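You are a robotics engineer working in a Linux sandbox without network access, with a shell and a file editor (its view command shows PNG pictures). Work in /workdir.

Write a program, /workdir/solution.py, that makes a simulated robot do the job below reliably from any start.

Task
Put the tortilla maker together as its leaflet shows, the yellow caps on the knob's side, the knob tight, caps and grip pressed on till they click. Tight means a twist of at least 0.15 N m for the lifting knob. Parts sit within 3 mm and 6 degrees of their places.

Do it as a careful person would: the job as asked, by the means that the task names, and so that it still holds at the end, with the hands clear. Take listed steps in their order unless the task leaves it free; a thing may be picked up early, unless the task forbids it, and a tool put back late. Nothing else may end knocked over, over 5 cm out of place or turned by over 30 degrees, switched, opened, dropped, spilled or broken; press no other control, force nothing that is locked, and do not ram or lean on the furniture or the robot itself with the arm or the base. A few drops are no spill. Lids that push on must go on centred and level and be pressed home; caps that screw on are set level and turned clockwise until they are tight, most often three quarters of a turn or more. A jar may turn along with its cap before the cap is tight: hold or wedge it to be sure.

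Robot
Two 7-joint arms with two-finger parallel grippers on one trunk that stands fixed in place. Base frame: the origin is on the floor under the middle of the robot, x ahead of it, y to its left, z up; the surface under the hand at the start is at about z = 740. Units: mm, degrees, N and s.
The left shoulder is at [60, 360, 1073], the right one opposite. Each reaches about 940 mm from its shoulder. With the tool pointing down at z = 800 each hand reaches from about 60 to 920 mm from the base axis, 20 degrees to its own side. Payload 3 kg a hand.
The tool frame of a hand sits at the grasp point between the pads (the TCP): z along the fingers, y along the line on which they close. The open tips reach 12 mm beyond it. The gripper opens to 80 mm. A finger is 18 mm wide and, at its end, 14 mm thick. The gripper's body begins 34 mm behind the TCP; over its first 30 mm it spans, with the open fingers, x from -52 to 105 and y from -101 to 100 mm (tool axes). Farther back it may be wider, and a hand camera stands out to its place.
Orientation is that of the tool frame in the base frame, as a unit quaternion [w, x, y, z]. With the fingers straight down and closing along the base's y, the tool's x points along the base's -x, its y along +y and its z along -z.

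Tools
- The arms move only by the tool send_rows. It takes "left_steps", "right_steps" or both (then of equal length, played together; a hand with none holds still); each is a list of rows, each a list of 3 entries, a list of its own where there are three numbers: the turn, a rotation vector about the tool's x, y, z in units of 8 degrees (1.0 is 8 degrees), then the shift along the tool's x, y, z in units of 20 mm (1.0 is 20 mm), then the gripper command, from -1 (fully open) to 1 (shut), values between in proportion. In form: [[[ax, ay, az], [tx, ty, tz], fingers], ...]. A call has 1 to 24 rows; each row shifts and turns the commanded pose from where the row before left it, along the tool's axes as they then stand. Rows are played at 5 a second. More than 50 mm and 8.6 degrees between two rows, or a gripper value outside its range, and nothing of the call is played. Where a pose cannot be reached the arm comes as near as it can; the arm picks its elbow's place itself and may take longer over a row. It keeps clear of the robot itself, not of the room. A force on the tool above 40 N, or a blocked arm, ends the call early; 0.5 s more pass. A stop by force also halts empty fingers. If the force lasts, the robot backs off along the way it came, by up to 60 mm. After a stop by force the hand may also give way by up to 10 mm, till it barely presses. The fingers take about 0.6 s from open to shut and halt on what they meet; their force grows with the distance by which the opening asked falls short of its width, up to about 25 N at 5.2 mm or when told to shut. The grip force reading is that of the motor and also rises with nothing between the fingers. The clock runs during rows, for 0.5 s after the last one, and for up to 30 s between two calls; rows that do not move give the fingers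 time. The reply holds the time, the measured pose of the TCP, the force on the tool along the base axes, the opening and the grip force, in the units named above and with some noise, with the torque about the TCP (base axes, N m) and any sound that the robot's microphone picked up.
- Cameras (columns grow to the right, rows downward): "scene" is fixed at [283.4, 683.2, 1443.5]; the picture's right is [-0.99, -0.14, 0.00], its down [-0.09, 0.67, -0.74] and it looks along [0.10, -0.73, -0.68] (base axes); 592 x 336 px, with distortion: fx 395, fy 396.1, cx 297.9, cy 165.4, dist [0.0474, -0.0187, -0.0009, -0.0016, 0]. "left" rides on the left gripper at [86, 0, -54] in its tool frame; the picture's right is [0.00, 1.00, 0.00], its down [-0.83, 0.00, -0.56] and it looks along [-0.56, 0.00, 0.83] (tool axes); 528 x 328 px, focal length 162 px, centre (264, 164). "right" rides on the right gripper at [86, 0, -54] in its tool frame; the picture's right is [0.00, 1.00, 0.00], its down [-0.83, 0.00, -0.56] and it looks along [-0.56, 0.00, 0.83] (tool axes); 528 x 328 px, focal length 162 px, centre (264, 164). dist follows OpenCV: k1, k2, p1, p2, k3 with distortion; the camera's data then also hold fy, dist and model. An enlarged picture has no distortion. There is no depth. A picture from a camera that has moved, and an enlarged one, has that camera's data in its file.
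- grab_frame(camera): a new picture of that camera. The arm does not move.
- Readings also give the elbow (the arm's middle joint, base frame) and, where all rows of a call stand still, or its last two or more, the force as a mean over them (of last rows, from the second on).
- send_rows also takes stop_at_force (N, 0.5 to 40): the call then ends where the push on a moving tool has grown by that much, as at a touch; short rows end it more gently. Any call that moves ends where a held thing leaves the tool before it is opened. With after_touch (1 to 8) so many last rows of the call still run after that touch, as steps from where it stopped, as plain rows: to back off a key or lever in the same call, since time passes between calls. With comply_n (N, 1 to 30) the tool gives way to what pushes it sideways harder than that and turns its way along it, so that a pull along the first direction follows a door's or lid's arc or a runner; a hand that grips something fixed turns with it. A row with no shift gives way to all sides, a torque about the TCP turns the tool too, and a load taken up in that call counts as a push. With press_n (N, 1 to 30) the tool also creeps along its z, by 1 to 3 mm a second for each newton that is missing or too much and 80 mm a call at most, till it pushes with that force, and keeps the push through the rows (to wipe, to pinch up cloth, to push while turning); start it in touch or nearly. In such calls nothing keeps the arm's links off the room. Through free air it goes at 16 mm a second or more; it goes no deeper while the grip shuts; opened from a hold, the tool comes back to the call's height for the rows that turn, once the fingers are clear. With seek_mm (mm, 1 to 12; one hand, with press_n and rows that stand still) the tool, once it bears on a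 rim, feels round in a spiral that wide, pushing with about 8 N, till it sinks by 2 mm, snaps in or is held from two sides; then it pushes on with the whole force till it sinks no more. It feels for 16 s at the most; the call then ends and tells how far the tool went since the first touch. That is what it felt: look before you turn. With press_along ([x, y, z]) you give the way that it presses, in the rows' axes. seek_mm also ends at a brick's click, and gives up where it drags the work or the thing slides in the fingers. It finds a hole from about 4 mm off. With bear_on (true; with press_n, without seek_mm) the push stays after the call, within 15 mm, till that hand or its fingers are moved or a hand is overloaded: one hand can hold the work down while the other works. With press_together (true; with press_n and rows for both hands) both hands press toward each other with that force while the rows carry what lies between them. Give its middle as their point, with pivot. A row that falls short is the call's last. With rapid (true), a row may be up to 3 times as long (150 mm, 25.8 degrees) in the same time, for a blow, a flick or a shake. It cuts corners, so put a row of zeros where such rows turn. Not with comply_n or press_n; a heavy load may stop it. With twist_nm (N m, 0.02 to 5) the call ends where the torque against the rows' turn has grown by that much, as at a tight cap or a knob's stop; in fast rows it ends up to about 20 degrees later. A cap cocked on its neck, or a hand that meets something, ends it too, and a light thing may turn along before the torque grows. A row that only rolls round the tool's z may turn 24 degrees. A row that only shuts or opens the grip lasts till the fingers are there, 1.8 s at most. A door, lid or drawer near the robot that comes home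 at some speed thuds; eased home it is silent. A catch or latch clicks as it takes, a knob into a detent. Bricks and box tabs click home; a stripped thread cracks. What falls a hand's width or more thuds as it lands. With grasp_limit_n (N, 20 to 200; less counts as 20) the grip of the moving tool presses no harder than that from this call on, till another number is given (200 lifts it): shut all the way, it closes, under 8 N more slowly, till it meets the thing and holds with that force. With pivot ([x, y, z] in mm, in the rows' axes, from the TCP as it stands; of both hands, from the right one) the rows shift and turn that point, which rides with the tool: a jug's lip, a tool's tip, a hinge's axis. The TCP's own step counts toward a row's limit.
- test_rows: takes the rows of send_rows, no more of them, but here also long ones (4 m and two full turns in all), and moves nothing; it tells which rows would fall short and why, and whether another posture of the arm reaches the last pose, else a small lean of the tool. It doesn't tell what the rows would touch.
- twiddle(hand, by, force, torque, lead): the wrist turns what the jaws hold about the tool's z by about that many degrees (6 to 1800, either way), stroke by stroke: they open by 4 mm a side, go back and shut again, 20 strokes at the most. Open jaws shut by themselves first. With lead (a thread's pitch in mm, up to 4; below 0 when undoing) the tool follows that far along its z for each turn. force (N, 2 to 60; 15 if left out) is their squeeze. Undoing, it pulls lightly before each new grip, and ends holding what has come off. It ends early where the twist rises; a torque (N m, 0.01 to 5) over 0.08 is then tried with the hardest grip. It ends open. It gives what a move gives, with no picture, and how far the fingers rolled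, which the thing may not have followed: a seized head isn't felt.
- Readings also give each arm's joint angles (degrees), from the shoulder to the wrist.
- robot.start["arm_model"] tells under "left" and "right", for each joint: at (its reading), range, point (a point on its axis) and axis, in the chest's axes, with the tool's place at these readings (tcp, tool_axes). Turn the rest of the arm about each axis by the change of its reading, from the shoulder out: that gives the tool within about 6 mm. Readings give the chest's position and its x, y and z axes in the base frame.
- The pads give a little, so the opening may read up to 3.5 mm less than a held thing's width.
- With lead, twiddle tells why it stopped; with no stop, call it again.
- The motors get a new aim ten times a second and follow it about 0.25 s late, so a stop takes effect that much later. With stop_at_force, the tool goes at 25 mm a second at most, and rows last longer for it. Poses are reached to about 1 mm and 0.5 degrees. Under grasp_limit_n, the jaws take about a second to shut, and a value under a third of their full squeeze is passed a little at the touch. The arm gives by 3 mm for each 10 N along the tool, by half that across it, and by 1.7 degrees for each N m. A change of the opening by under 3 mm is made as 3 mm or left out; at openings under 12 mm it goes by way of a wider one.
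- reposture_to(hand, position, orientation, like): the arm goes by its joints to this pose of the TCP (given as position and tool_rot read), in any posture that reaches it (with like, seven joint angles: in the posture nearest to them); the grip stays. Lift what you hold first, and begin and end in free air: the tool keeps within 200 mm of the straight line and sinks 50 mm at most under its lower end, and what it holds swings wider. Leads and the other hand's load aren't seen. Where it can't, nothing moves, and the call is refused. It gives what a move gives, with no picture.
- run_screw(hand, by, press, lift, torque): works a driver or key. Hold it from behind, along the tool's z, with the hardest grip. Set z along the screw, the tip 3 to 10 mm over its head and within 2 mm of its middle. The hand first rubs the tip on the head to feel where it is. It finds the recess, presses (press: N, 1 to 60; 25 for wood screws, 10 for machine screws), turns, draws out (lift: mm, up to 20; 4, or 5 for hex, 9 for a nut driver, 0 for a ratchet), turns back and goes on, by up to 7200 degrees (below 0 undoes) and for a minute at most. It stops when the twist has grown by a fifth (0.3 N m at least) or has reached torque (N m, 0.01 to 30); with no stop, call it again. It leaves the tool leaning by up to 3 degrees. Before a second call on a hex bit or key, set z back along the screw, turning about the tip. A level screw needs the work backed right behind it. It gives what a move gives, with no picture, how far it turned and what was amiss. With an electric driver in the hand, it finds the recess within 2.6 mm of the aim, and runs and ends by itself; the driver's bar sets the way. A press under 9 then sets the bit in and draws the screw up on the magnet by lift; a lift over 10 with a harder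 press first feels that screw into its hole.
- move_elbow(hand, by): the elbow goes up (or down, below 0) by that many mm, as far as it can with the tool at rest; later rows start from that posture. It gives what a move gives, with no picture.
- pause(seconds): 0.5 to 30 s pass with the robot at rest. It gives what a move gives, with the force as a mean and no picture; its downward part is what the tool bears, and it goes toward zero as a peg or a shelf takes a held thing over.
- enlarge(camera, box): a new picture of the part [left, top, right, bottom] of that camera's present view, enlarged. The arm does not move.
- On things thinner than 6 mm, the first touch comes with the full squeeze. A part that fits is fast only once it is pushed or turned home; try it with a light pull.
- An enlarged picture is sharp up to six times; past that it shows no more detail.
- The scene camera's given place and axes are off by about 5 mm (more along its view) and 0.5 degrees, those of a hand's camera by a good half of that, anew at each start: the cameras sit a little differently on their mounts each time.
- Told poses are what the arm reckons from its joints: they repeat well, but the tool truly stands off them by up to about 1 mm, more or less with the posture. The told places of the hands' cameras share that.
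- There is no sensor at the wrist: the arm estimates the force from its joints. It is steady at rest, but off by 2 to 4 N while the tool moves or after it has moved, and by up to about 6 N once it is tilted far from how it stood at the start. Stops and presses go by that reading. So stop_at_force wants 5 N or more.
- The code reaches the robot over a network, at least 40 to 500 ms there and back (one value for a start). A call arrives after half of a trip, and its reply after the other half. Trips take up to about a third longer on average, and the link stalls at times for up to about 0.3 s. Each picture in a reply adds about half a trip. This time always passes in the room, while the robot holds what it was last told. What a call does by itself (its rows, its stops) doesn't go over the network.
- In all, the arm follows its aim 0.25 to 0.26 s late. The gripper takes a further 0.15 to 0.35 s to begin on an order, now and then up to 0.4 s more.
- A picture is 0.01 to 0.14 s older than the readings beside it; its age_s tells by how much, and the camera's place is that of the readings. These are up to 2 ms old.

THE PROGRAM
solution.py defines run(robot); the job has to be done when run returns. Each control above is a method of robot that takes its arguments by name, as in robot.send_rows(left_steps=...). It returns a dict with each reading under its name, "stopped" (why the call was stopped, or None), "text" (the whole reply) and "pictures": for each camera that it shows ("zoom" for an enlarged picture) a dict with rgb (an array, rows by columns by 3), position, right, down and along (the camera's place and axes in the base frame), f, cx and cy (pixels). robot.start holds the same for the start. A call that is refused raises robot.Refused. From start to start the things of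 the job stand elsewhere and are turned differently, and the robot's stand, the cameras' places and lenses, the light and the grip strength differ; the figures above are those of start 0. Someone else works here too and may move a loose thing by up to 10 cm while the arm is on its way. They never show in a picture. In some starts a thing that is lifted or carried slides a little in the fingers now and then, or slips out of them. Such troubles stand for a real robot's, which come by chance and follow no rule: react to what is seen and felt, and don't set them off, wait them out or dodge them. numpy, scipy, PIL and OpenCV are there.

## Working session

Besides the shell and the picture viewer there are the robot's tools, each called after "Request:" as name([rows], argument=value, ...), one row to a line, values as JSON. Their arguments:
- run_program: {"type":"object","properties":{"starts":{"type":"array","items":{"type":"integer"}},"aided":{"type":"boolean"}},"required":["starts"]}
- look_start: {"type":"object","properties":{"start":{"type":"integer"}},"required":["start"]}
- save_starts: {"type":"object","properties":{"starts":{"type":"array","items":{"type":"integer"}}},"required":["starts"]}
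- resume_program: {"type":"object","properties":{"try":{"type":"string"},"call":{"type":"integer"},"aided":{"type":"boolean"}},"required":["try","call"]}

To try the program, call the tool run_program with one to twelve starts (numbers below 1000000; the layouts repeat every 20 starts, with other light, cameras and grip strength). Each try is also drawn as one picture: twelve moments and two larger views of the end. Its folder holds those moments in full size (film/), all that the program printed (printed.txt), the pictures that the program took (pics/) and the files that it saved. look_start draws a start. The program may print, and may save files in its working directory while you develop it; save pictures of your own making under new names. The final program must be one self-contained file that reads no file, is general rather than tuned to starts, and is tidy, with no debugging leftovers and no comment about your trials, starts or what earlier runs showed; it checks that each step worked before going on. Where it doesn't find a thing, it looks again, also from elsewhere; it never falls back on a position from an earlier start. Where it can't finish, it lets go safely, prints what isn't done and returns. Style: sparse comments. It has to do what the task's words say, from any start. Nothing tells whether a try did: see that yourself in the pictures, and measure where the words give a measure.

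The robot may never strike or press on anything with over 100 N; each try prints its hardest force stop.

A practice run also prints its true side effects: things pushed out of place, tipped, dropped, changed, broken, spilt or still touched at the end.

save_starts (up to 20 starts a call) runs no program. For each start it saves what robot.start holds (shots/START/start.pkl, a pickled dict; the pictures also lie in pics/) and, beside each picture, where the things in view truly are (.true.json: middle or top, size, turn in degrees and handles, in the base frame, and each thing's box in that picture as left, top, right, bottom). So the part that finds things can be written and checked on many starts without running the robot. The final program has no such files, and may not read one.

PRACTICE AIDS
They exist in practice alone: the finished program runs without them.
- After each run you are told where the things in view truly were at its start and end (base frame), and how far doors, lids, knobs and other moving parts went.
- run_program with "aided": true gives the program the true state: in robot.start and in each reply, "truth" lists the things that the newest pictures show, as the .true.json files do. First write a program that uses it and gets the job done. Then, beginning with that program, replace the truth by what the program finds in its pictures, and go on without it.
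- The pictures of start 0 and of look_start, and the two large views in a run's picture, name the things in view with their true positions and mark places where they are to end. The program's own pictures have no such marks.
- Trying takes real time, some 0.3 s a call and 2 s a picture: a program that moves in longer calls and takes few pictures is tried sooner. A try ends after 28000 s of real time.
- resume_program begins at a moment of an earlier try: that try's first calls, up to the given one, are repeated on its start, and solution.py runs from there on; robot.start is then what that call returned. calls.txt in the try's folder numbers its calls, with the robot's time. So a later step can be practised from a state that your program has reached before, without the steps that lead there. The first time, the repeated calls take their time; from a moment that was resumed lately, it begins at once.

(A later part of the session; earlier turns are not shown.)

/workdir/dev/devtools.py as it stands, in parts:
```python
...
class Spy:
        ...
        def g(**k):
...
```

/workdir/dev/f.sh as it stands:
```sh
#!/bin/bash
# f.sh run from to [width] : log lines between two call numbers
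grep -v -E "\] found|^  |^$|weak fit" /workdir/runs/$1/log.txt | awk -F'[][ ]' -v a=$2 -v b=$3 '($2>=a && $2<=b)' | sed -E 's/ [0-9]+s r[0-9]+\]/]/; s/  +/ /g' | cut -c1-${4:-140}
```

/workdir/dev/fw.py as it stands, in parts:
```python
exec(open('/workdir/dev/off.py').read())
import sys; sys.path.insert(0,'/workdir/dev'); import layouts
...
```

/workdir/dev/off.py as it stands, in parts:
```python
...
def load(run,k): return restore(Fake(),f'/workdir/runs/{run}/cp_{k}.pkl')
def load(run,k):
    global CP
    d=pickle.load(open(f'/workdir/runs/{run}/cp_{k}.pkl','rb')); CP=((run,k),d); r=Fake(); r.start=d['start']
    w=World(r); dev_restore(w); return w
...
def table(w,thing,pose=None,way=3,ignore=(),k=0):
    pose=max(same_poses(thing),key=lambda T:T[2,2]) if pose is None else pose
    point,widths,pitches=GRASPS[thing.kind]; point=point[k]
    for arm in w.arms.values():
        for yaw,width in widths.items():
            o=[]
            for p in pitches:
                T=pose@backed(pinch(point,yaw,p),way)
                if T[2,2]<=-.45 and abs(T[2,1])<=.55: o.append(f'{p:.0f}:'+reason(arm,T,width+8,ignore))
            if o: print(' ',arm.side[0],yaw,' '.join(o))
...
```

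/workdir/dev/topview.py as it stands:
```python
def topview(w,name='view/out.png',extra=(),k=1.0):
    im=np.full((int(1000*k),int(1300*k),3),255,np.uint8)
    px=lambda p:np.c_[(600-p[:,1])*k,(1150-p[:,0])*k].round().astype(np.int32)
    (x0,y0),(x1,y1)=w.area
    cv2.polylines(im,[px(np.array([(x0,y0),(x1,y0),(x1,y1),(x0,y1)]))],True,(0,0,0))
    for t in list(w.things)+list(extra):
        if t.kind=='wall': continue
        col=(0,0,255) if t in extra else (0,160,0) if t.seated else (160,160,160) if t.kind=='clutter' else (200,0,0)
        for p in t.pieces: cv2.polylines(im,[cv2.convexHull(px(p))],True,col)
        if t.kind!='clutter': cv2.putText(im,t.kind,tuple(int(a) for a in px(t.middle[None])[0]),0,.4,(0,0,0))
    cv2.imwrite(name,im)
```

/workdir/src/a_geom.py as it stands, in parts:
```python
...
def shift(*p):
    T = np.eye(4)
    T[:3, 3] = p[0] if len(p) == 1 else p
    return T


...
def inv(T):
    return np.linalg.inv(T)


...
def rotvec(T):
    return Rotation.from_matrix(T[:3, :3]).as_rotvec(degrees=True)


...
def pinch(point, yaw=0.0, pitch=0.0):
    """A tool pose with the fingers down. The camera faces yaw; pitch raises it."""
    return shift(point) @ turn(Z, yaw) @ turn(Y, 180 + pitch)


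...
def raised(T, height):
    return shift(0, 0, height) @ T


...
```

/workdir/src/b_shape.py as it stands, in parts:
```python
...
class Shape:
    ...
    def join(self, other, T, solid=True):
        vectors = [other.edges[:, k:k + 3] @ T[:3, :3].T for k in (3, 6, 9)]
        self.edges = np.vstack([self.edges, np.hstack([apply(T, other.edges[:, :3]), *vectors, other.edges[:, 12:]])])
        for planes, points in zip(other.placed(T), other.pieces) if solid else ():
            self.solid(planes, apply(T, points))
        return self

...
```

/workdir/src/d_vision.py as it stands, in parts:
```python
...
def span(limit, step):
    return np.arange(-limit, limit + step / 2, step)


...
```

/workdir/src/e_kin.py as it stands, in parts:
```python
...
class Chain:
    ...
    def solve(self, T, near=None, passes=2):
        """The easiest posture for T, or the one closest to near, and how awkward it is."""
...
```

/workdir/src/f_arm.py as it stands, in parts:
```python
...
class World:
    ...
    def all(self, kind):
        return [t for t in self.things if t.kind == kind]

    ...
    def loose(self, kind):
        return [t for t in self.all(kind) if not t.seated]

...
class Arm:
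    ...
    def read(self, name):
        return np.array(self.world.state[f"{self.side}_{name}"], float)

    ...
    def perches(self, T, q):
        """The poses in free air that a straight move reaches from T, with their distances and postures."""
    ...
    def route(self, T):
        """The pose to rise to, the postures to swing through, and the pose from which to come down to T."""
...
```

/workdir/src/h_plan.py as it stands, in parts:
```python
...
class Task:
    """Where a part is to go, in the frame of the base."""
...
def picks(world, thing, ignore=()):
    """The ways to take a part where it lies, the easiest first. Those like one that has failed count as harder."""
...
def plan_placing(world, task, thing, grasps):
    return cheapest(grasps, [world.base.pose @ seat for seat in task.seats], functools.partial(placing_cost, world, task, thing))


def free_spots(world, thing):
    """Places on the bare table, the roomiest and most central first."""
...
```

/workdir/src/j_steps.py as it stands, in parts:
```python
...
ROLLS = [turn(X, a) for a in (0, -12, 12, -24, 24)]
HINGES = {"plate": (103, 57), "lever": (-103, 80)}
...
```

```bash
cd /workdir && cat > /tmp/a.py <<'E'
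exec(open('dev/off.py').read())
np.set_printoptions(precision=1,suppress=True,linewidth=200)
for run in ('038_start86','038_start88','036_start58','038_start97'):
    w=load(run,13); pin=w.loose('pin')[0]; y,z=HINGES['lever']
    task=Task('pin',[shift(-54,y,z)@r for r in ROLLS],-100*X); gs=picks(w,pin); o=[]
    for p in span(20,10):
        sel=[g for g in gs if abs(np.degrees(np.arctan2(g.tool[0,2],-g.tool[2,2]))-p)<1 and not g.makeshift]
        b=plan_placing(w,task,pin,sel); o.append(f'{p:.0f}:'+(f'{b.arm.side[0]}{b.cost:.1f}(pick {sel[0].cost:.1f}) rv{rotvec(b.tool)[1]:.0f}' if b else '-'))
    print(run,' '.join(o))
print(pinch((0,0,0),0,10)[:3,2],rotvec(pinch((0,0,0),0,10)))
E
python3 /tmp/a.py; grep -E "found \['pin|rake" runs/038_start86/log.txt | cut -c1-120;  grep -E "found \['pin|rake" runs/038_start88/log.txt | cut -c1-120; grep -E "found \['plate" runs/038_start87/log.txt | cut -c1-120; dev/f.sh 038_start87 317 385
```

```text
038_start86 -20:- -10:r7.2(pick 3.9) rv-170 0:r7.3(pick 3.9) rv180 10:l12.8(pick 5.3) rv170 20:-
038_start88 -20:- -10:r9.4(pick 3.2) rv-170 0:r10.8(pick 3.0) rv180 10:r13.5(pick 7.0) rv170 20:-
036_start58 -20:- -10:r6.7(pick 3.4) rv-170 0:- 10:- 20:-
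038_start97 -20:- -10:l8.9(pick 4.7) rv-170 0:- 10:- 20:-
[-0.2  0.  -1. ] [  -0. -170.   -0.]
[170 236s r438] rake short post [499.71 248.91 769.5 ] [ -7.5  -12.99   0.  ] -0.00 7.84 left 1.17
[228 298s r516] rake short post [495.37 239.59 769.5 ] [ -3.88 -14.49   0.  ] 6.77 6.98 left 1.02
[1145 1501s r2444] found ['pin'] pin [ 769.24 -165.4   749.  ] 0.63
[1149 1528s r2461] rake pin [ 769.24 -165.4   752.5 ] [70.  0.  0.] -6.86 40.00 left inf
[1202 1577s r2519] found ['pin'] pin [ 769.7  -164.46  748.39] 0.69
[1206 1603s r2536] rake pin [ 769.7  -164.46  752.7 ] [70.  0.  0.] -6.84 40.00 left inf
[1259 1652s r2580] found ['pin'] pin [ 769.74 -165.34  749.  ] 0.61
[1263 1662s r2589] rake pin [ 769.74 -165.34  752.5 ] [70.  0.  0.] -6.75 40.00 left inf
[1316 1712s r2650] found ['pin'] pin [ 769.22 -165.5   749.  ] 0.59
[1320 1740s r2668] rake pin [ 769.22 -165.5   752.5 ] [70.  0.  0.] -6.80 40.00 left inf
[1025 1115s r1982] found ['pin'] pin [1005.46 -238.79  748.14] 0.55
[1046 1142s r2018] rake pin [1005.46 -238.79  752.5 ] [70.  0.  0.] -6.94 40.00 left inf
[1099 1184s r2069] found ['pin'] pin [1003.13 -216.29  749.  ] 0.51
[1103 1192s r2078] rake pin [1003.13 -216.29  752.5 ] [70.  0.  0.] -6.76 40.00 left inf
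[1156 1233s r2126] found ['pin'] pin [1009.9   -64.85  749.  ] 0.31
[1156 1233s r2129] found ['pin'] pin [ 995.69 -240.24  754.33] 0.56
[1160 1244s r2138] rake pin [ 995.69 -240.24  758.94] [-43.47  11.65   0.  ] -3.60 33.55 left inf
[1213 1285s r2180] found ['pin'] pin [1004.77  -57.07  749.  ] 0.55
[1217 1294s r2189] rake pin [1004.77  -57.07  752.5 ] [70.  0.  0.] -6.80 39.36 left inf
[93 104s r122] found ['plate'] plate [707.54 144.16 761.06] 0.94
[436 586s r974] found ['plate'] plate [944.04 -14.23 762.5 ] 0.00
[436 586s r983] found ['plate'] plate [957.55   2.13 768.5 ] 0.49
[488 660s r1075] found ['plate'] plate [972.81 -14.39 766.8 ] 0.25
[488 660s r1084] found ['plate'] plate [961.6  -11.71 768.5 ] 0.24
[540 735s r1162] found ['plate'] plate [936.11   4.42 762.5 ] 0.72
[592 798s r1239] found ['plate'] plate [928.8    4.38 762.5 ] 0.00
[592 798s r1251] found ['plate'] plate [924.88 -11.47 768.5 ] 0.00
[317] advance [-0. -0. -5.19] moved [-0.2 0. -0.8] left 4.39 [-5.6 -3.4 4.4] False
[317] FAILED Failed('the plate does not go down into its place') 
[317] CHECKPOINT f317
[324] > send_rows stopped in row 9 (left hand): the force on the tool changed by as much as was asked; now lies on the row's line, as far al
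[324] advance [ -0. -0. -167.1] moved [ 0.7 -0.7 -91.2] left 75.90 [-1.3 0.9 -6. ] True
[378] follow_base 0.54 1.15 0.70
[378] take plate right [652.6 -73.36 815.01] 1.37 [127.28 127.28 -0. ]
[383] inspect plate [(0.27, 306)] [-0.32 -0.9 -0.17] 1.31
[383] FAILED Failed('the plate does not lie as it did') 
[383] CHECKPOINT f383
```

```bash
cd /workdir && for r in 037_start62 038_start80 038_start75 038_start69 038_start70; do grep -E "take plate|inspect plate" runs/$r/log.txt | sed -E 's/.*(take plate \w+ \[[^]]*\]).*/\1/; s/.*inspect plate (\[[^]]*\]).*/\1/; s/  +/ /g' | tr '\n' ' '; echo; done; grep -h "inspect plate" runs/03[678]*/log.txt | sed -E 's/.*plate \[\(([0-9.]+).*/\1/' | sort | tr '\n' ' '; echo; grep -E "align (tall|plate)" runs/038_start87/log.txt | sed -E 's/.*align (\w+).*base/\1/' | tail -6;  grep -E "align (tall|plate)|advance.*-(34|22)\." runs/038_start70/log.txt | sed -E 's/.*align (\w+).*base/\1/; s/.*advance//' | tail -14; cat > /tmp/a.py <<'E'
exec(open('dev/off.py').read())
np.set_printoptions(precision=1,suppress=True,linewidth=200)
w8=load('038_start87',8); origin=w8.all('plate')[0].pose
w=load('038_start87','f317'); a=w.arms['left']; a.aim=a.entry; q=a.chain.solve(a.entry)[0]; w.state['left_joint angles']=q
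print(free_spots(w,a.held)); T=raised(origin,25)@inv(a.hold); g=a.chain.solve(T)[0]; print(g,[p[0] for p in a.perches(a.aim,q)],g is not None and [p[0] for p in a.perches(T,g)],q)
try: print(a.route(T)[1])
except Failed as e: print(e)
E
python3 /tmp/a.py; sed -n 1,75p src/d_vision.py
```

```text
take plate left [735.61 154.29 762. ] [(0.18, 304)] take plate left [701.84 197.16 762. ] [(0.82, 304)] take plate left [649.29 -53.13 785.66] take plate left [649.65 -54.23 785.66] take plate right [650.08 -53.49 785.66] 
take plate left [496.33 143.09 762. ] [(0.08, 302)] take plate left [562.23 127.01 762. ] [(0.84, 300)] take plate right [470.8 -65.63 785.56] take plate right [468. -65.51 785.56] 
take plate left [740.08 118.11 762. ] [(0.37, 302)] take plate left [676.39 134.14 762. ] [(0.74, 300)] take plate left [655.4 -88.87 785.28] take plate left [655.83 -90.51 785.28] take plate right [654.34 -91.63 785.28] 
take plate left [765.46 116.35 762. ] [(0.25, 304)] take plate left [734.26 72.38 762. ] [(0.82, 305)] take plate left [ 650.58 -106.25 785.48] take plate right [ 651.01 -106.9 785.48] 
take plate right [570.71 45.75 762. ] [(0.96, 300)] take plate right [ 681.17 -444.71 775.62] take plate right [ 681.17 -444.71 775.62] [(0.65, 352)] take plate right [ 683.7 -445.68 762. ] [(0.65, 349)] take plate right [ 545.25 -170.24 785.92] take plate right [ 546.09 -173.58 785.92] 
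0.08 0.16 0.18 0.25 0.27 0.37 0.54 0.56 0.57 0.58 0.58 0.58 0.58 0.59 0.59 0.59 0.6 0.63 0.64 0.65 0.65 0.65 0.67 0.67 0.69 0.71 0.72 0.73 0.74 0.74 0.75 0.76 0.77 0.78 0.8 0.82 0.82 0.83 0.84 0.91 0.96 
tall [635.14 -82.73 738.71] [ -0.05   0.05 -81.46]
tall [635.25 -82.55 738.75] [ -0.02   0.04 -81.48]
tall [634.21 -82.42 738.9 ] [  0.1  -0.1 -81.4]
tall [634.55 -82.58 738.63] [  0.12  -0.08 -81.39]
plate [635.7  -81.57 738.53] [ -0.04  -0.03 -80.84]
plate [635.96 -81.44 738.43] [ -0.03  -0.02 -80.76]
tall [ 529.08 -170.76  739.64] [  0.1    0.12 -93.97]
tall [ 528.89 -170.71  739.4 ] [  0.01   0.06 -93.93]
tall [ 528.98 -170.1   739.22] [ -0.02   0.   -93.84]
tall [ 528.98 -170.02  739.08] [ -0.03  -0.04 -93.85]
plate [ 529.07 -170.36  739.66] [ -0.22  -0.23 -94.01]
plate [ 529.43 -170.3   739.38] [ -0.06  -0.08 -94.02]
 [ -0.  -0. -22.] moved [  0.1  -0.5 -22. ] left 0.00 [ 0.  -1.5 -4.3] False
 [ -0.  -0. -22.] moved [  0.7  -0.4 -21.7] left 0.30 [ 0.5 -0.3 -3.9] False
 [ -0.  -0. -34.] moved [ -0.7  -0.3 -23.7] left 10.30 [-1.9 -0.3 -4. ] True
plate [ 531.41 -170.61  739.35] [  0.06   0.07 -94.04]
plate [ 531.46 -169.7   739.42] [  0.1    0.09 -93.45]
 [ -0.  -0. -22.] moved [  0.5  -0.3 -22.4] left -0.40 [-0.8 -1.5 -3.4] False
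 [ -0.  -0. -22.] moved [  0.5  -0.3 -22.2] left -0.20 [-1.9 -1.2 -4.4] False
 [ -0.  -0. -34.] moved [ -1.1  -0.4 -24.9] left 9.10 [-1.3 -0.2 -0.9] True
[]
[ 17.5  43.6   0.   95.5  -0.3  41.  -75.5] [0, 25.0, 50.0, 80.0, 120.0, 169.9999999999999, 229.9999999999999] [0, 25.0, 50.0, 80.0, 120.0, 170.0, 230.0] [37.5 42.7  0.  82.2 -0.1 54.7 46.1]
[array([ 17.5,  38.2,  -0. ,  96.4,  -0.3,  45.4, -75.6])]
# ---------------------------------------------------------------- pictures and edge fits

def told_pose(picture):
    return frame(picture["position"], [picture["right"], picture["down"], picture["along"]])


def contrast(slope, dark_side):
    light = slope.mean(-1)
    strength = np.sqrt(light ** 2 + 2 * ((slope - light[..., None]) ** 2).sum(-1))
    return np.where(dark_side * light < 0, 0.25 * strength, strength)


class View:
    def __init__(self, picture, pose, hand=None):
        self.pose = pose
        self.hand = hand
        self.screens = hand.solids[:7] if hand else []
        self.tint = None  # the table's colour to this camera
        self.f = picture["f"]
        self.centre = np.array([picture["cx"], picture["cy"]]) - 0.5
        self.rgb = np.asarray(picture["rgb"])
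        self.smooth = cv2.GaussianBlur(self.rgb.astype(np.float32), (0, 0), 0.7)

    def project(self, points):
        p = apply(inv(self.pose), points)
        return p[..., :2] / np.maximum(p[..., 2:], 1) * self.f + self.centre

    def inside(self, uv, margin=2):
        return ((uv >= margin) & (uv <= np.array(self.rgb.shape[1::-1]) - 1 - margin)).all(-1)

    def cover(self, pieces, margin):
        """The pixels on which these convex sets of points fall."""
        mask = np.zeros(self.rgb.shape[:2], np.uint8)
        for points in pieces:
            points = points[apply(inv(self.pose), points)[:, 2] > 8]
            if len(points):
                cv2.fillConvexPoly(mask, cv2.convexHull(self.project(points).round().astype(np.int32)), 1)
        return cv2.dilate(mask, None, iterations=margin) > 0

    def chroma(self):
        return -np.diff(np.log(self.smooth + 3), axis=2)

    def mask(self, colour):
        warmth, yellowness = np.moveaxis(self.chroma - self.tint, 2, 0)
        redness, light = warmth - 0.52 * yellowness, self.smooth[..., 1]
        grey = (warmth + yellowness < -0.22) & (np.abs(redness) < 0.12)
        if colour == "shade":
            reach = int(self.f / 30) * 2 + 1
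            return (light < 0.75 * cv2.morphologyEx(light, cv2.MORPH_CLOSE, np.ones((reach, reach)))) & ~grey & (np.abs(redness + 0.03) < 0.1)
        table = (np.abs(redness) < 0.07) & (np.abs(warmth + yellowness) < 0.17)
        return {"table": table, "other": ~table | (light < 60),
                "walnut": (redness > 0.07) & (redness < 0.3), "red": redness > 0.35, "yellow": redness < -0.13,
                "white": grey & (light > 85), "steel": grey | (light < 60) & (warmth < 0.03),
                "vivid": np.abs(redness) > 0.09}[colour]

    def outline(self, shape, T, screens=()):
        """Rows and body-frame points of the shape's edges that show in this picture."""
        eye = self.pose[:3, 3]
        rows, points = shape.seen_from(apply(inv(T), eye))
        world = apply(T, points)
        keep = self.inside(self.project(world), 4)
        keep[keep] = ~hidden(world[keep], eye, self.screens + list(screens))
        return rows[keep], points[keep]

    def trace(self, shape, T, reach, screens=()):
        """Finds, across each visible edge and up to reach mm from it, the nearest strong step."""
        rows, points = self.outline(shape, T, screens)
        if not len(rows):
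            return None
        edges = shape.edges[rows]
        world = apply(T, points)
        uv = self.project(world)
        run = self.project(apply(T, points + 0.1 * edges[:, 3:6])) - uv
        normal = unit(run)[:, ::-1] * (-1, 1)
```

```bash
cd /workdir && ls && wc -l src/* && cat build.sh && cat dev/want.txt && cat dev/x_a.py
```

```text
build.sh
dev
pics
runs
shots
solution.py
src
start0
view
    97 src/a_geom.py
   134 src/b_shape.py
   148 src/c_parts.py
   184 src/d_vision.py
   216 src/e_find.py
    85 src/e_kin.py
   324 src/f_arm.py
   182 src/g_look.py
   164 src/h_plan.py
   226 src/i_skill.py
   456 src/j_steps.py
  2216 total
#!/bin/bash
cd /workdir
if [ "$1" = final ]; then cat src/*.py | grep -v '# DEV$' | sed -e :a -e '/^\n*$/{$d;N;ba' -e '}' > solution.py
else cat src/*.py dev/devtools.py "$@" > solution.py; fi
python3 -m py_compile solution.py && rm -rf __pycache__ && wc -l solution.py
[]
STOP=False
WANT=eval(open('/workdir/dev/want.txt').read())
_run=run
def run(robot):
    try: _run(robot)
    except Halt: pass
    except Exception as e:
        log(traceback.format_exc()); print('CRASH',repr(e)[:100])
TRIES=6
```

```bash
cd /workdir && cat src/j_steps*
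```

```text
# ---------------------------------------------------------------- the leaflet's steps

ROLLS = [turn(X, a) for a in (0, -12, 12, -24, 24)]
HINGES = {"plate": (103, 57), "lever": (-103, 80)}
LEVELS = {"plate": 24, "lever": 69}
FAR_ENDS = {"plate": (55, -51, 0), "lever": (0, 155, 0)}
PUSH_FITS = {"cap": (18, 11.5), "grip": (60, 24)}  # length, and how far it goes over its mate
STUD = shift(55, -51, 44)


def fit_liner(world):
    grasp, seat = fetch(world, Task("liner", [shift(0, 0, 20)], 25 * Z))
    arm, thing = grasp.arm, grasp.arm.held
    align(arm, seat, 10 * Z)
    lower(arm, 9.5, 6)
    centre = arm.aim
    for corner in 1.4 * np.array([(1, 1, 0), (1, -1, 0), (-1, -1, 0), (-1, 1, 0), (0, 0, 0)]):  # its far edge may lie on the rim unfelt
        arm.line(shift(world.base.pose[:3, :3] @ corner) @ centre, 5, stop_at_force=10)
    release(arm, grasp.width)
    check_seat(arm, thing, seat, 2, 1.2)


def fit_post(world, kind, y):
    holes = [shift(x, y, 8) for x in (-26, 26)]
    holes = [hole for hole in holes if all(distance(world.base.pose @ hole, t.pose) > 5 for t in world.assembly)]
    for hole in holes:
        if post := started(world, kind, hole, Z, 2):
            post.pose, post.seated = world.base.pose @ hole, True
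            return
    grasp, seat = fetch(world, Task(kind, [hole @ twin for hole in holes for twin in twins(kind)], 36 * Z, (0, 0, 18)))
    arm, thing = grasp.arm, grasp.arm.held
    align(arm, seat, 20 * Z, (0, 0, 0))
    if advance(arm, -23 * Z, 7, 10) > 5:
        press(arm, -Z, 15, seek_mm=2)
    release(arm, grasp.width)
    check_seat(arm, thing, seat, 3.5)
    thing.pose = world.base.pose @ seat


def draw_base_near(world):
    """Draws the base toward the robot by a post, where its far end is out of easy reach."""
    way = min(world.base.pose[0, 3] - 630, world.base.points[:, 0].min() - world.area[0, 0])
    while way > 15 and min(t.clearance(world.base.points - (way + 5) * X) for t in world.around(world.assembly)) < 3:
        way -= 5
    if way <= 15:
        return
    post = min((t for t in world.assembly if "post" in t.kind), key=lambda t: t.pose[0, 3])
    grasp = cheapest(picks(world, post), [shift(-way * X) @ post.pose], lambda g, goal: strain(g, goal, world.assembly))
    if not grasp:
        return
    close_on(post, grasp, loose=False)
    left = advance(grasp.arm, -way * X, 22, 25)
    world.carry(shift((left - way) * X))
    release(grasp.arm, grasp.width)
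    grasp.arm.rest()
    see_base(world, [grasp.arm.look(world.base.points)])


def nudge(arm, goal):
    """A very small level move, repeated till the readings show it."""
    for _ in range(5):
        way, twist = (goal - arm.pose)[:3, 3] * (1, 1, 0), rotvec(goal @ inv(arm.pose))[2]
        way[np.abs(way) < 0.3] = 0
        if not way.any() and abs(twist) < 0.2:
            break
        arm.go(shift(arm.aim[:3, 3] + 0.7 * way) @ turn(Z, 0.8 * twist) @ shift(-arm.aim[:3, 3]) @ arm.aim, 15, stop_at_force=10)


def true_up(world, kind):
    """Sets the plate or the lever straight, with its hole in line with those of the posts."""
    thing, (y, z), seat = world.all(kind)[0], HINGES[kind], shift(LEVELS[kind] * Z)
    grasp = easiest(world, thing)
    arm, marks = grasp.arm, np.array([(0, y, 0), FAR_ENDS[kind]])
    arm.other.park()
    for rounds_left in range(4, -1, -1):
        end = apply(world.base.pose, (0, y + 15 * np.sign(y), z + 15))
        peer(arm, end, world.base.middle)
        views = [arm.look(world.base.points), arm.look(near(end, 42))]
        see_base(world, views)
        start = world.base.pose @ seat @ shift((inv(world.base.pose) @ thing.pose)[:3, 3] * (1, 1, 0))
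        thing.pose, score = refit(world, views, thing, FLAT, start=start)
        at_hinge, at_end = apply(inv(world.base.pose @ seat) @ thing.pose, marks) - marks
        log("true_up", thing.kind, score, at_hinge, at_end)  # DEV
        if abs(at_hinge[1]) < 0.5 and np.linalg.norm(at_end) < 1.2 or not rounds_left:
            break
        close_on(thing, dataclasses.replace(grasp, start=thing.pose), loose=False)
        along = (inv(thing.pose) @ arm.pose - grasp.tool)[1, 3]  # across, the fingers have centred the part
        nudge(arm, world.base.pose @ seat @ shift(along * Y) @ grasp.tool)
        release(arm, grasp.width)
        thing.pose = world.base.pose @ seat
    if score < 0.4 or np.linalg.norm([at_hinge, at_end], axis=1).max() > 2.8:
        raise Failed(f"the {kind} does not lie straight")


def fit_plate(world):
    """The plate only just fits between the posts, so it passes the tall ones at a distance and the short ones leaning on the tall."""
    grasp, seat = fetch(world, Task("plate", [shift(LEVELS["plate"] * Z)], 90 * Z))
    arm, thing = grasp.arm, grasp.arm.held
    align(arm, seat, 84 * Z, (0, 100, 30))
    for aside, drop in ((4.5, 22), (-6.5, 22), (1.6, 34)):
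        arm.go(shift(aside * world.base.pose[:3, 1]) @ arm.aim, 10)
        lower(arm, drop, 8)
    advance(arm, -9 * Z, 8, 10)
    release(arm, grasp.width)
    check_seat(arm, thing, seat, 6, 2)


def fit_lever(world):
    grasp, seat = fetch(world, Task("lever", [shift(LEVELS["lever"] * Z)], 43 * Z))
    arm, thing = grasp.arm, grasp.arm.held
    align(arm, seat, 35 * Z, (0, -103, 5))
    lower(arm, 29, 8)
    advance(arm, -9 * Z, 8, 10)
    release(arm, grasp.width)
    check_seat(arm, thing, seat, 6, 2)


def thread_pin(arm, pin, seat):
    """Feeds the pin in short steps, following the base, and tries a little aside where it catches on a rim."""
    world = arm.world
    offset = (inv(world.base.pose) @ arm.aim @ arm.hold)[:3, 3] - seat[:3, 3]
    out, centre, catches = offset[0], offset * (0, 1, 1), 0

    def feed(out):
        arm.line(world.base.pose @ shift(out * X + centre + SPIRAL[catches]) @ seat @ inv(arm.hold), 10, stop_at_force=6)
        f, st, b = arm.read("force"), bool(world.state["stopped"]), world.base.pose  # DEV
        pin.pose = arm.pose @ arm.hold
        see_base(world, [arm.look(world.base.points)])
        rel = inv(world.base.pose @ shift(seat[:3, 3])) @ pin.pose  # DEV
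        log("feed", out, catches, "head", rel[:3, 3], "F", f @ b[:3, :3], st, "base", apply(inv(b) @ world.base.pose, seat[:3, 3]) - seat[:3, 3], angle(b, world.base.pose))  # DEV
        return (inv(world.base.pose) @ pin.pose)[0, 3] - seat[0, 3]

    while catches < len(SPIRAL):
        if catches:
            feed(out - 2.5)
        aim = min(out + 6, 0.7)
        out = feed(aim)
        if out < aim - 3:
            catches += 1
        elif aim > 0:
            return
        else:
            centre, catches = 0.9 * (centre + SPIRAL[catches]), 0
    raise Failed("the pin does not go through")


def nearest(world, point):
    """The fitted part that is closest to a point of the base."""
    return min((t for t in world.assembly if t.seated), key=lambda t: np.linalg.norm(t.middle - apply(world.base.pose, point)))


def post_anchor(world, side, y, z):
    post, hole = nearest(world, (26 * side, y, 45)), np.array([36 * side, y, z])
    return post, apply(inv(post.pose) @ world.base.pose, hole), hole


def fit_pin(world, hinge):
    y, z = HINGES[hinge]
    seat = shift(-54, y, z)
    if pin := started(world, "pin", seat, -X, 72):
        grasp = easiest(world, pin)
        close_on(pin, grasp, loose=False)
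        grasp.arm.hold = inv(grasp.arm.aim) @ pin.pose
    else:
        true_up(world, hinge)
        grasp, seat = fetch(world, Task("pin", [seat @ roll for roll in ROLLS], -100 * X))
        pin = grasp.arm.held
        align(grasp.arm, seat, -93 * X, (103, 0, 0), post_anchor(world, -1, y, z))
    thread_pin(grasp.arm, pin, seat)
    release(grasp.arm, grasp.width)
    check_seat(grasp.arm, pin, seat)


def best_stroke(arm, goal):
    """The yaw at which the hand best begins its clockwise strokes on the knob, and how long they can be."""
    knobs, yaws = arm.world.all("knob"), range(360, 0, -10)
    poses = [goal @ backed(pinch(GRASPS["knob"][0][0], yaw), 4) for yaw in yaws]
    rolls = [arm.chain.solve(T, passes=1)[0][6] if arm.effort(T, 28 + SLACK, knobs) < 12 else np.nan for T in poses]
    joined = np.abs(np.diff(rolls * 2)) < 25
    way, _, yaw = max((10 * int(np.cumprod(joined[k:k + 13]).sum()) - 20, -abs(np.nan_to_num(rolls[k]) + 55), yaws[k] - 10) for k in range(36))
    return yaw, way


def tighten(arm, turns):
    """Screws the knob down in strokes till the fingers feel a lasting twist against them."""
    world, top = arm.world, arm.aim
    way = best_stroke(arm, world.base.pose @ STUD)[1]
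    idle, felt = [arm.read("wrist_torque")[2]], [0.0]

    def roll(degrees, step, **options):
        path = between(arm.aim, backed(arm.aim, -degrees / 200) @ turn(Z, degrees), int(np.ceil(abs(degrees) / step)))
        world.play({arm: path}, **options)
        return arm.read("wrist_torque")[2] - np.mean(idle)

    for turned in np.arange(0, turns + 3, way / 360):
        if turned < turns - 1.5:
            roll(way, 22 if turned else 8, twist_nm=0.35)
        while turned >= turns - 1.5 and angle(arm.aim, top) < way - 20:
            felt.append(roll(15, 8))
            if felt[-1] > 0.2 or np.mean(felt[-2:]) > 0.13:
                twist = np.mean([roll(1.5, 1) for _ in range(8)])
                log("twist", turned, turns, np.array(felt[-3:]), twist, np.mean(idle))  # DEV
                if twist > 0.18:
                    return
        arm.fingers(28 + SLACK)
        roll(-angle(arm.aim, top), 22)
        top = backed(top, -way / 360 * (turned < turns))
        arm.go(top)
        idle.append(arm.read("wrist_torque")[2])
        arm.fingers(0)
        if not 24 < arm.gap < 30:
            break
    raise Failed("the knob does not get tight")


def started(world, kind, seat, direction, reach):
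    """The loose part, if any, that is on its way into the seat already."""
    for thing in world.loose(kind):
        offset = (inv(world.base.pose) @ thing.pose)[:3, 3] - seat[:3, 3]
        out = offset @ direction
        if -4 < out < reach and alike(kind, thing.pose, world.base.pose @ shift(out * direction) @ seat, 5, 15):
            return thing
    return None


def fit_knob(world):
    goal, plate = world.base.pose @ STUD, world.all("plate")[0]
    strokes = {arm: best_stroke(arm, goal) for arm in world.arms.values()}
    log("strokes", list(strokes.values()))  # DEV

    def begins_stroke(grasp, pose):
        yaw, way = strokes[grasp.arm]
        return way > 40 and angle(pose @ grasp.tool, goal @ pinch((0, 0, 0), yaw)) < 5

    if knob := started(world, "knob", STUD, Z, 9):
        arm = max(strokes, key=lambda a: strokes[a][1])
        close_on(knob, Grasp(arm, pinch((0, 0, 24), strokes[arm][0]), 28, 0, start=shift(knob.pose[:3, 3] - goal[:3, 3]) @ goal))
    else:
        grasp, seat = fetch(world, Task("knob", [STUD @ turn(Z, a) for a in range(0, 360, 10)], 30 * Z, filter=begins_stroke))
        arm, knob = grasp.arm, grasp.arm.held
        align(arm, seat, 16 * Z, (0, 0, -5), (plate, (55, -51, 31), (55, -51, 55)))
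        if advance(arm, -13 * Z, 6, 8) > 5.5:
            raise Failed("the knob does not go over the stud")
        knob.pose, arm.held = arm.pose @ arm.hold, None
    tighten(arm, knob.pose[2, 3] - (world.base.pose @ STUD)[2, 3])
    knob.pose = goal
    release(arm, 28)
    arm.rest()
    plate.pose = refit(world, [arm.look(plate.points)], plate, FLAT)[0]
    knob.pose = plate.pose @ raised(STUD, -LEVELS["plate"])
    check_seat(arm, knob, inv(world.base.pose) @ knob.pose, 3.5, 6)
    knob.pose = world.base.pose @ STUD


def best_prop(arm, point, direction, beside, tilts=(0, 15, 30, 42)):
    """The cost of pushing on a point with the side of the shut fingers, and the pose for it."""
    options = []
    for sense, tilt, roll in itertools.product((1, -1), tilts, span(30, 15)):
        T = shift(point) @ turn(direction, roll) @ pinch((0, 0, 0), heading(sense * direction), -sense * tilt)
        T = T @ shift(9 * sense, 0, -10 if tilt else -4)
        cost = arm.effort(shift(-5 * direction) @ T, 0, beside=beside) + ((tilt - 15) / 15) ** 2 + (roll / 20) ** 2
        if np.isfinite(cost):
            cost += arm.effort(raised(shift(-12 * direction) @ T, 40), 0, beside=beside)
        options.append((cost, T))
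    return min(options, key=lambda o: o[0])


def prop(arm, point, direction, **options):
    """Sets the shut fingers against a point."""
    cost, T = best_prop(arm, point, direction, arm.other.read("joint angles"), **options)
    if np.isinf(cost):
        raise Failed(f"no way for the {arm.side} hand to push")
    arm.fingers(0)
    arm.travel(shift(-12 * direction) @ T)
    advance(arm, 13 * direction, 6, 10)


def squeeze(arm, direction):
    """Presses both hands toward each other, harder and harder, till what lies between them snaps."""
    world, helper = arm.world, arm.other
    apart = distance(arm.pose, helper.pose)
    for _ in range(16):
        pushes = np.array([-arm.read("force"), helper.read("force")]) @ direction
        log("squeeze", pushes, apart - distance(arm.pose, helper.pose), arm.read("force"))  # DEV
        if "snap" in world.heard or pushes.min() > 29 or pushes.max() > 34 or distance(arm.pose, helper.pose) < apart - 12:
            break
        if SKIP and arm.gap > 5 and pushes.min() > 6: break  # DEV
        uneven = np.clip(0.15 * (pushes[1] - pushes[0]), -1.5, 1.5)
        world.play({hand: between(hand.aim, shift((step + uneven) * direction) @ hand.aim, 2) for hand, step in ((arm, 1.8), (helper, -1.8))})
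    world.play({hand: between(hand.aim, hand.pose, 5) for hand in (arm, helper)})


def withdraw(arm, direction):
    arm.go(shift(-8 * direction) @ arm.aim, 30)
    arm.go(raised(shift(-12 * direction) @ arm.aim, 45), 80)


def push_fit(world, kind, seat, anchor, mate, back):
    """Slides a cap or the grip onto its mate and presses it home, while the other hand backs the mate."""
    length, depth = PUSH_FITS[kind]
    out, costs = seat[:3, 0], {}
    inward = -world.base.pose[:3, :3] @ out
    if any(t.seated and distance(t.pose, world.base.pose @ seat) < 8 for t in world.all(kind)):
        return

    def backing(grasp, goal):
        q = grasp.arm.chain.solve(goal @ grasp.tool)[0]
        key = (grasp.arm, *np.round(q / 10))
        if key not in costs:
            costs[key] = best_prop(grasp.arm.other, apply(mate.pose, back), -inward, q)[0]
        return costs[key]

    world.heard = ""
    if thing := started(world, kind, seat, out, depth - 3):
        grasp = easiest(world, thing, backing)
        arm = grasp.arm
        close_on(thing, grasp, loose=False)
        arm.hold = inv(arm.aim) @ thing.pose
        prop(arm.other, apply(mate.pose, back), -inward)
    else:
        grasp, seat = fetch(world, Task(kind, [seat @ roll for roll in ROLLS], (depth + 20) * out, extra=backing))
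        arm, thing = grasp.arm, grasp.arm.held
        prop(arm.other, apply(mate.pose, back), -inward)
        align(arm, seat, (depth + 12) * out, (-8, 0, 0), anchor)
        slide_on(arm, inward, depth)
    thing.pose, arm.held = arm.pose @ arm.hold, None
    squeeze(arm, inward)
    thing.pose, thing.seated = world.base.pose @ seat, "snap" in world.heard
    release(arm, grasp.width)
    if not thing.seated:
        prop(arm, apply(thing.pose, (length + 2) * X), inward, tilts=[0])
        squeeze(arm, inward)
        thing.seated = "snap" in world.heard
        withdraw(arm, inward)
    withdraw(arm.other, -inward)
    arm.other.park()
    if not thing.seated:
        raise Failed(f"the {kind} did not click")
    arm.rest()
    see_base(world, [arm.look(world.base.points)])


def slide_on(arm, inward, depth):
    """From 12 mm before the mate's end, slides the held part over it, trying a little aside where it catches."""
    start, axes, backed_at = shift(9 * inward) @ arm.aim, (arm.aim @ arm.hold)[:3, :3], arm.other.pose
    for aside in 1.8 * SPIRAL:
        arm.go(shift(axes @ aside) @ start, 15)
        left = advance(arm, (depth + 0.5) * inward, 7, 8) + (arm.other.pose - backed_at)[:3, 3] @ inward
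        if left < depth / 2 - 2:
            return
    raise Failed(f"the {arm.held.kind} does not go on")


def fit_cap(world, hinge):
    y, z = HINGES[hinge]
    push_fit(world, "cap", shift(37.5, y, z), post_anchor(world, 1, y, z), nearest(world, (-3, y, z)), (0, 0, 0))


def fit_grip(world):
    lever = world.all("lever")[0]
    push_fit(world, "grip", shift(0, 125, 80) @ turn(Z, 90), (lever, (0, 149, 11), (0, 149, 80)), lever, (0, -118, 11))


def get_ready(world):
    for arm in world.arms.values():
        arm.park()
        arm.calibrate()
    survey(world, afresh=True)


TRIES = 10
STEPS = [
    ("finding the parts", get_ready),
    ("the liner", fit_liner),
    ("the first short post", fit_post, "short post", 103),
    ("drawing the base into reach", draw_base_near),
    ("the second short post", fit_post, "short post", 103),
    ("the first tall post", fit_post, "tall post", -103), ("the second tall post", fit_post, "tall post", -103),
    ("drawing the base into reach", draw_base_near),
    ("the plate", fit_plate), ("the plate's pin", fit_pin, "plate"),
    ("the knob", fit_knob), ("straightening the plate", true_up, "plate"),
    ("the lever", fit_lever), ("the lever's pin", fit_pin, "lever"),
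    ("the first cap", fit_cap, "plate"), ("the second cap", fit_cap, "lever"),
    ("the grip", fit_grip), ("straightening the lever", true_up, "lever"),
]


def put_away(arm):
    """Draws a held part back from the work and lays it on the table."""
    world, thing = arm.world, arm.held
    if arm.entry is not None and arm.line(arm.entry, 15, stop_at_force=7):
        return release(arm, arm.gap)
    grasp = Grasp(arm, inv(arm.hold), arm.gap, 0, goal=arm.origin)
    try:
        return set_down(arm, plan_stopover(world, None, thing, [grasp]) or grasp)
    except Failed:
        if not arm.held:
            raise
    for spot in free_spots(world, thing)[:1]:
        arm.travel(shift(spot + (thing.shape.size + 20) * Z - arm.aim[:3, 3]) @ arm.aim)
    advance(arm, (TABLE + 14 - arm.aim[2, 3]) * Z, 6, 15)
    return release(arm, arm.gap)


def retire(arm):
    if arm.held:
        put_away(arm)
    arm.park()


def clear_hands(world):
    """Frees both hands and takes them away from the work."""
    first, second = sorted(world.arms.values(), key=lambda a: a.held is not None)
    for arm in (first, second):
        arm.line(arm.pose, 30)
        if not arm.held and arm.room(arm.pose) < 14:
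            release(arm, arm.gap if arm.opening == 0 and arm.gap > 3 else arm.opening - SLACK)
    try:
        retire(first)
    finally:
        retire(second)


def persist(world, step, *arguments):
    """Tries a step several times, clearing the hands and looking over the table anew in between."""
    for attempt in range(TRIES):
        try:
            if attempt:
                clear_hands(world)
            if attempt and step is not get_ready:
                survey(world)
            return step(world, *arguments)
        except (Failed, world.robot.Refused) as error:
            trouble = error
            failed(world, error, attempt)  # DEV
    raise Failed(str(trouble))


def run(robot):
    robot = dev_robot(robot)  # DEV
    world, todo = World(robot), list(STEPS)
    todo = dev_restore(world)  # DEV
    try:
        while todo:
            checkpoint(world, len(STEPS) - len(todo))  # DEV
            persist(world, *todo[0][1:])
            todo.pop(0)
    except Failed as error:
        print(f"Stopped, because {error}. Not done: {', '.join(step[0] for step in todo)}.")
    for _ in range(3):
        try:
            return clear_hands(world)
        except (Failed, robot.Refused) as error:
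            print(f"The hands are not clear yet: {error}.")
```

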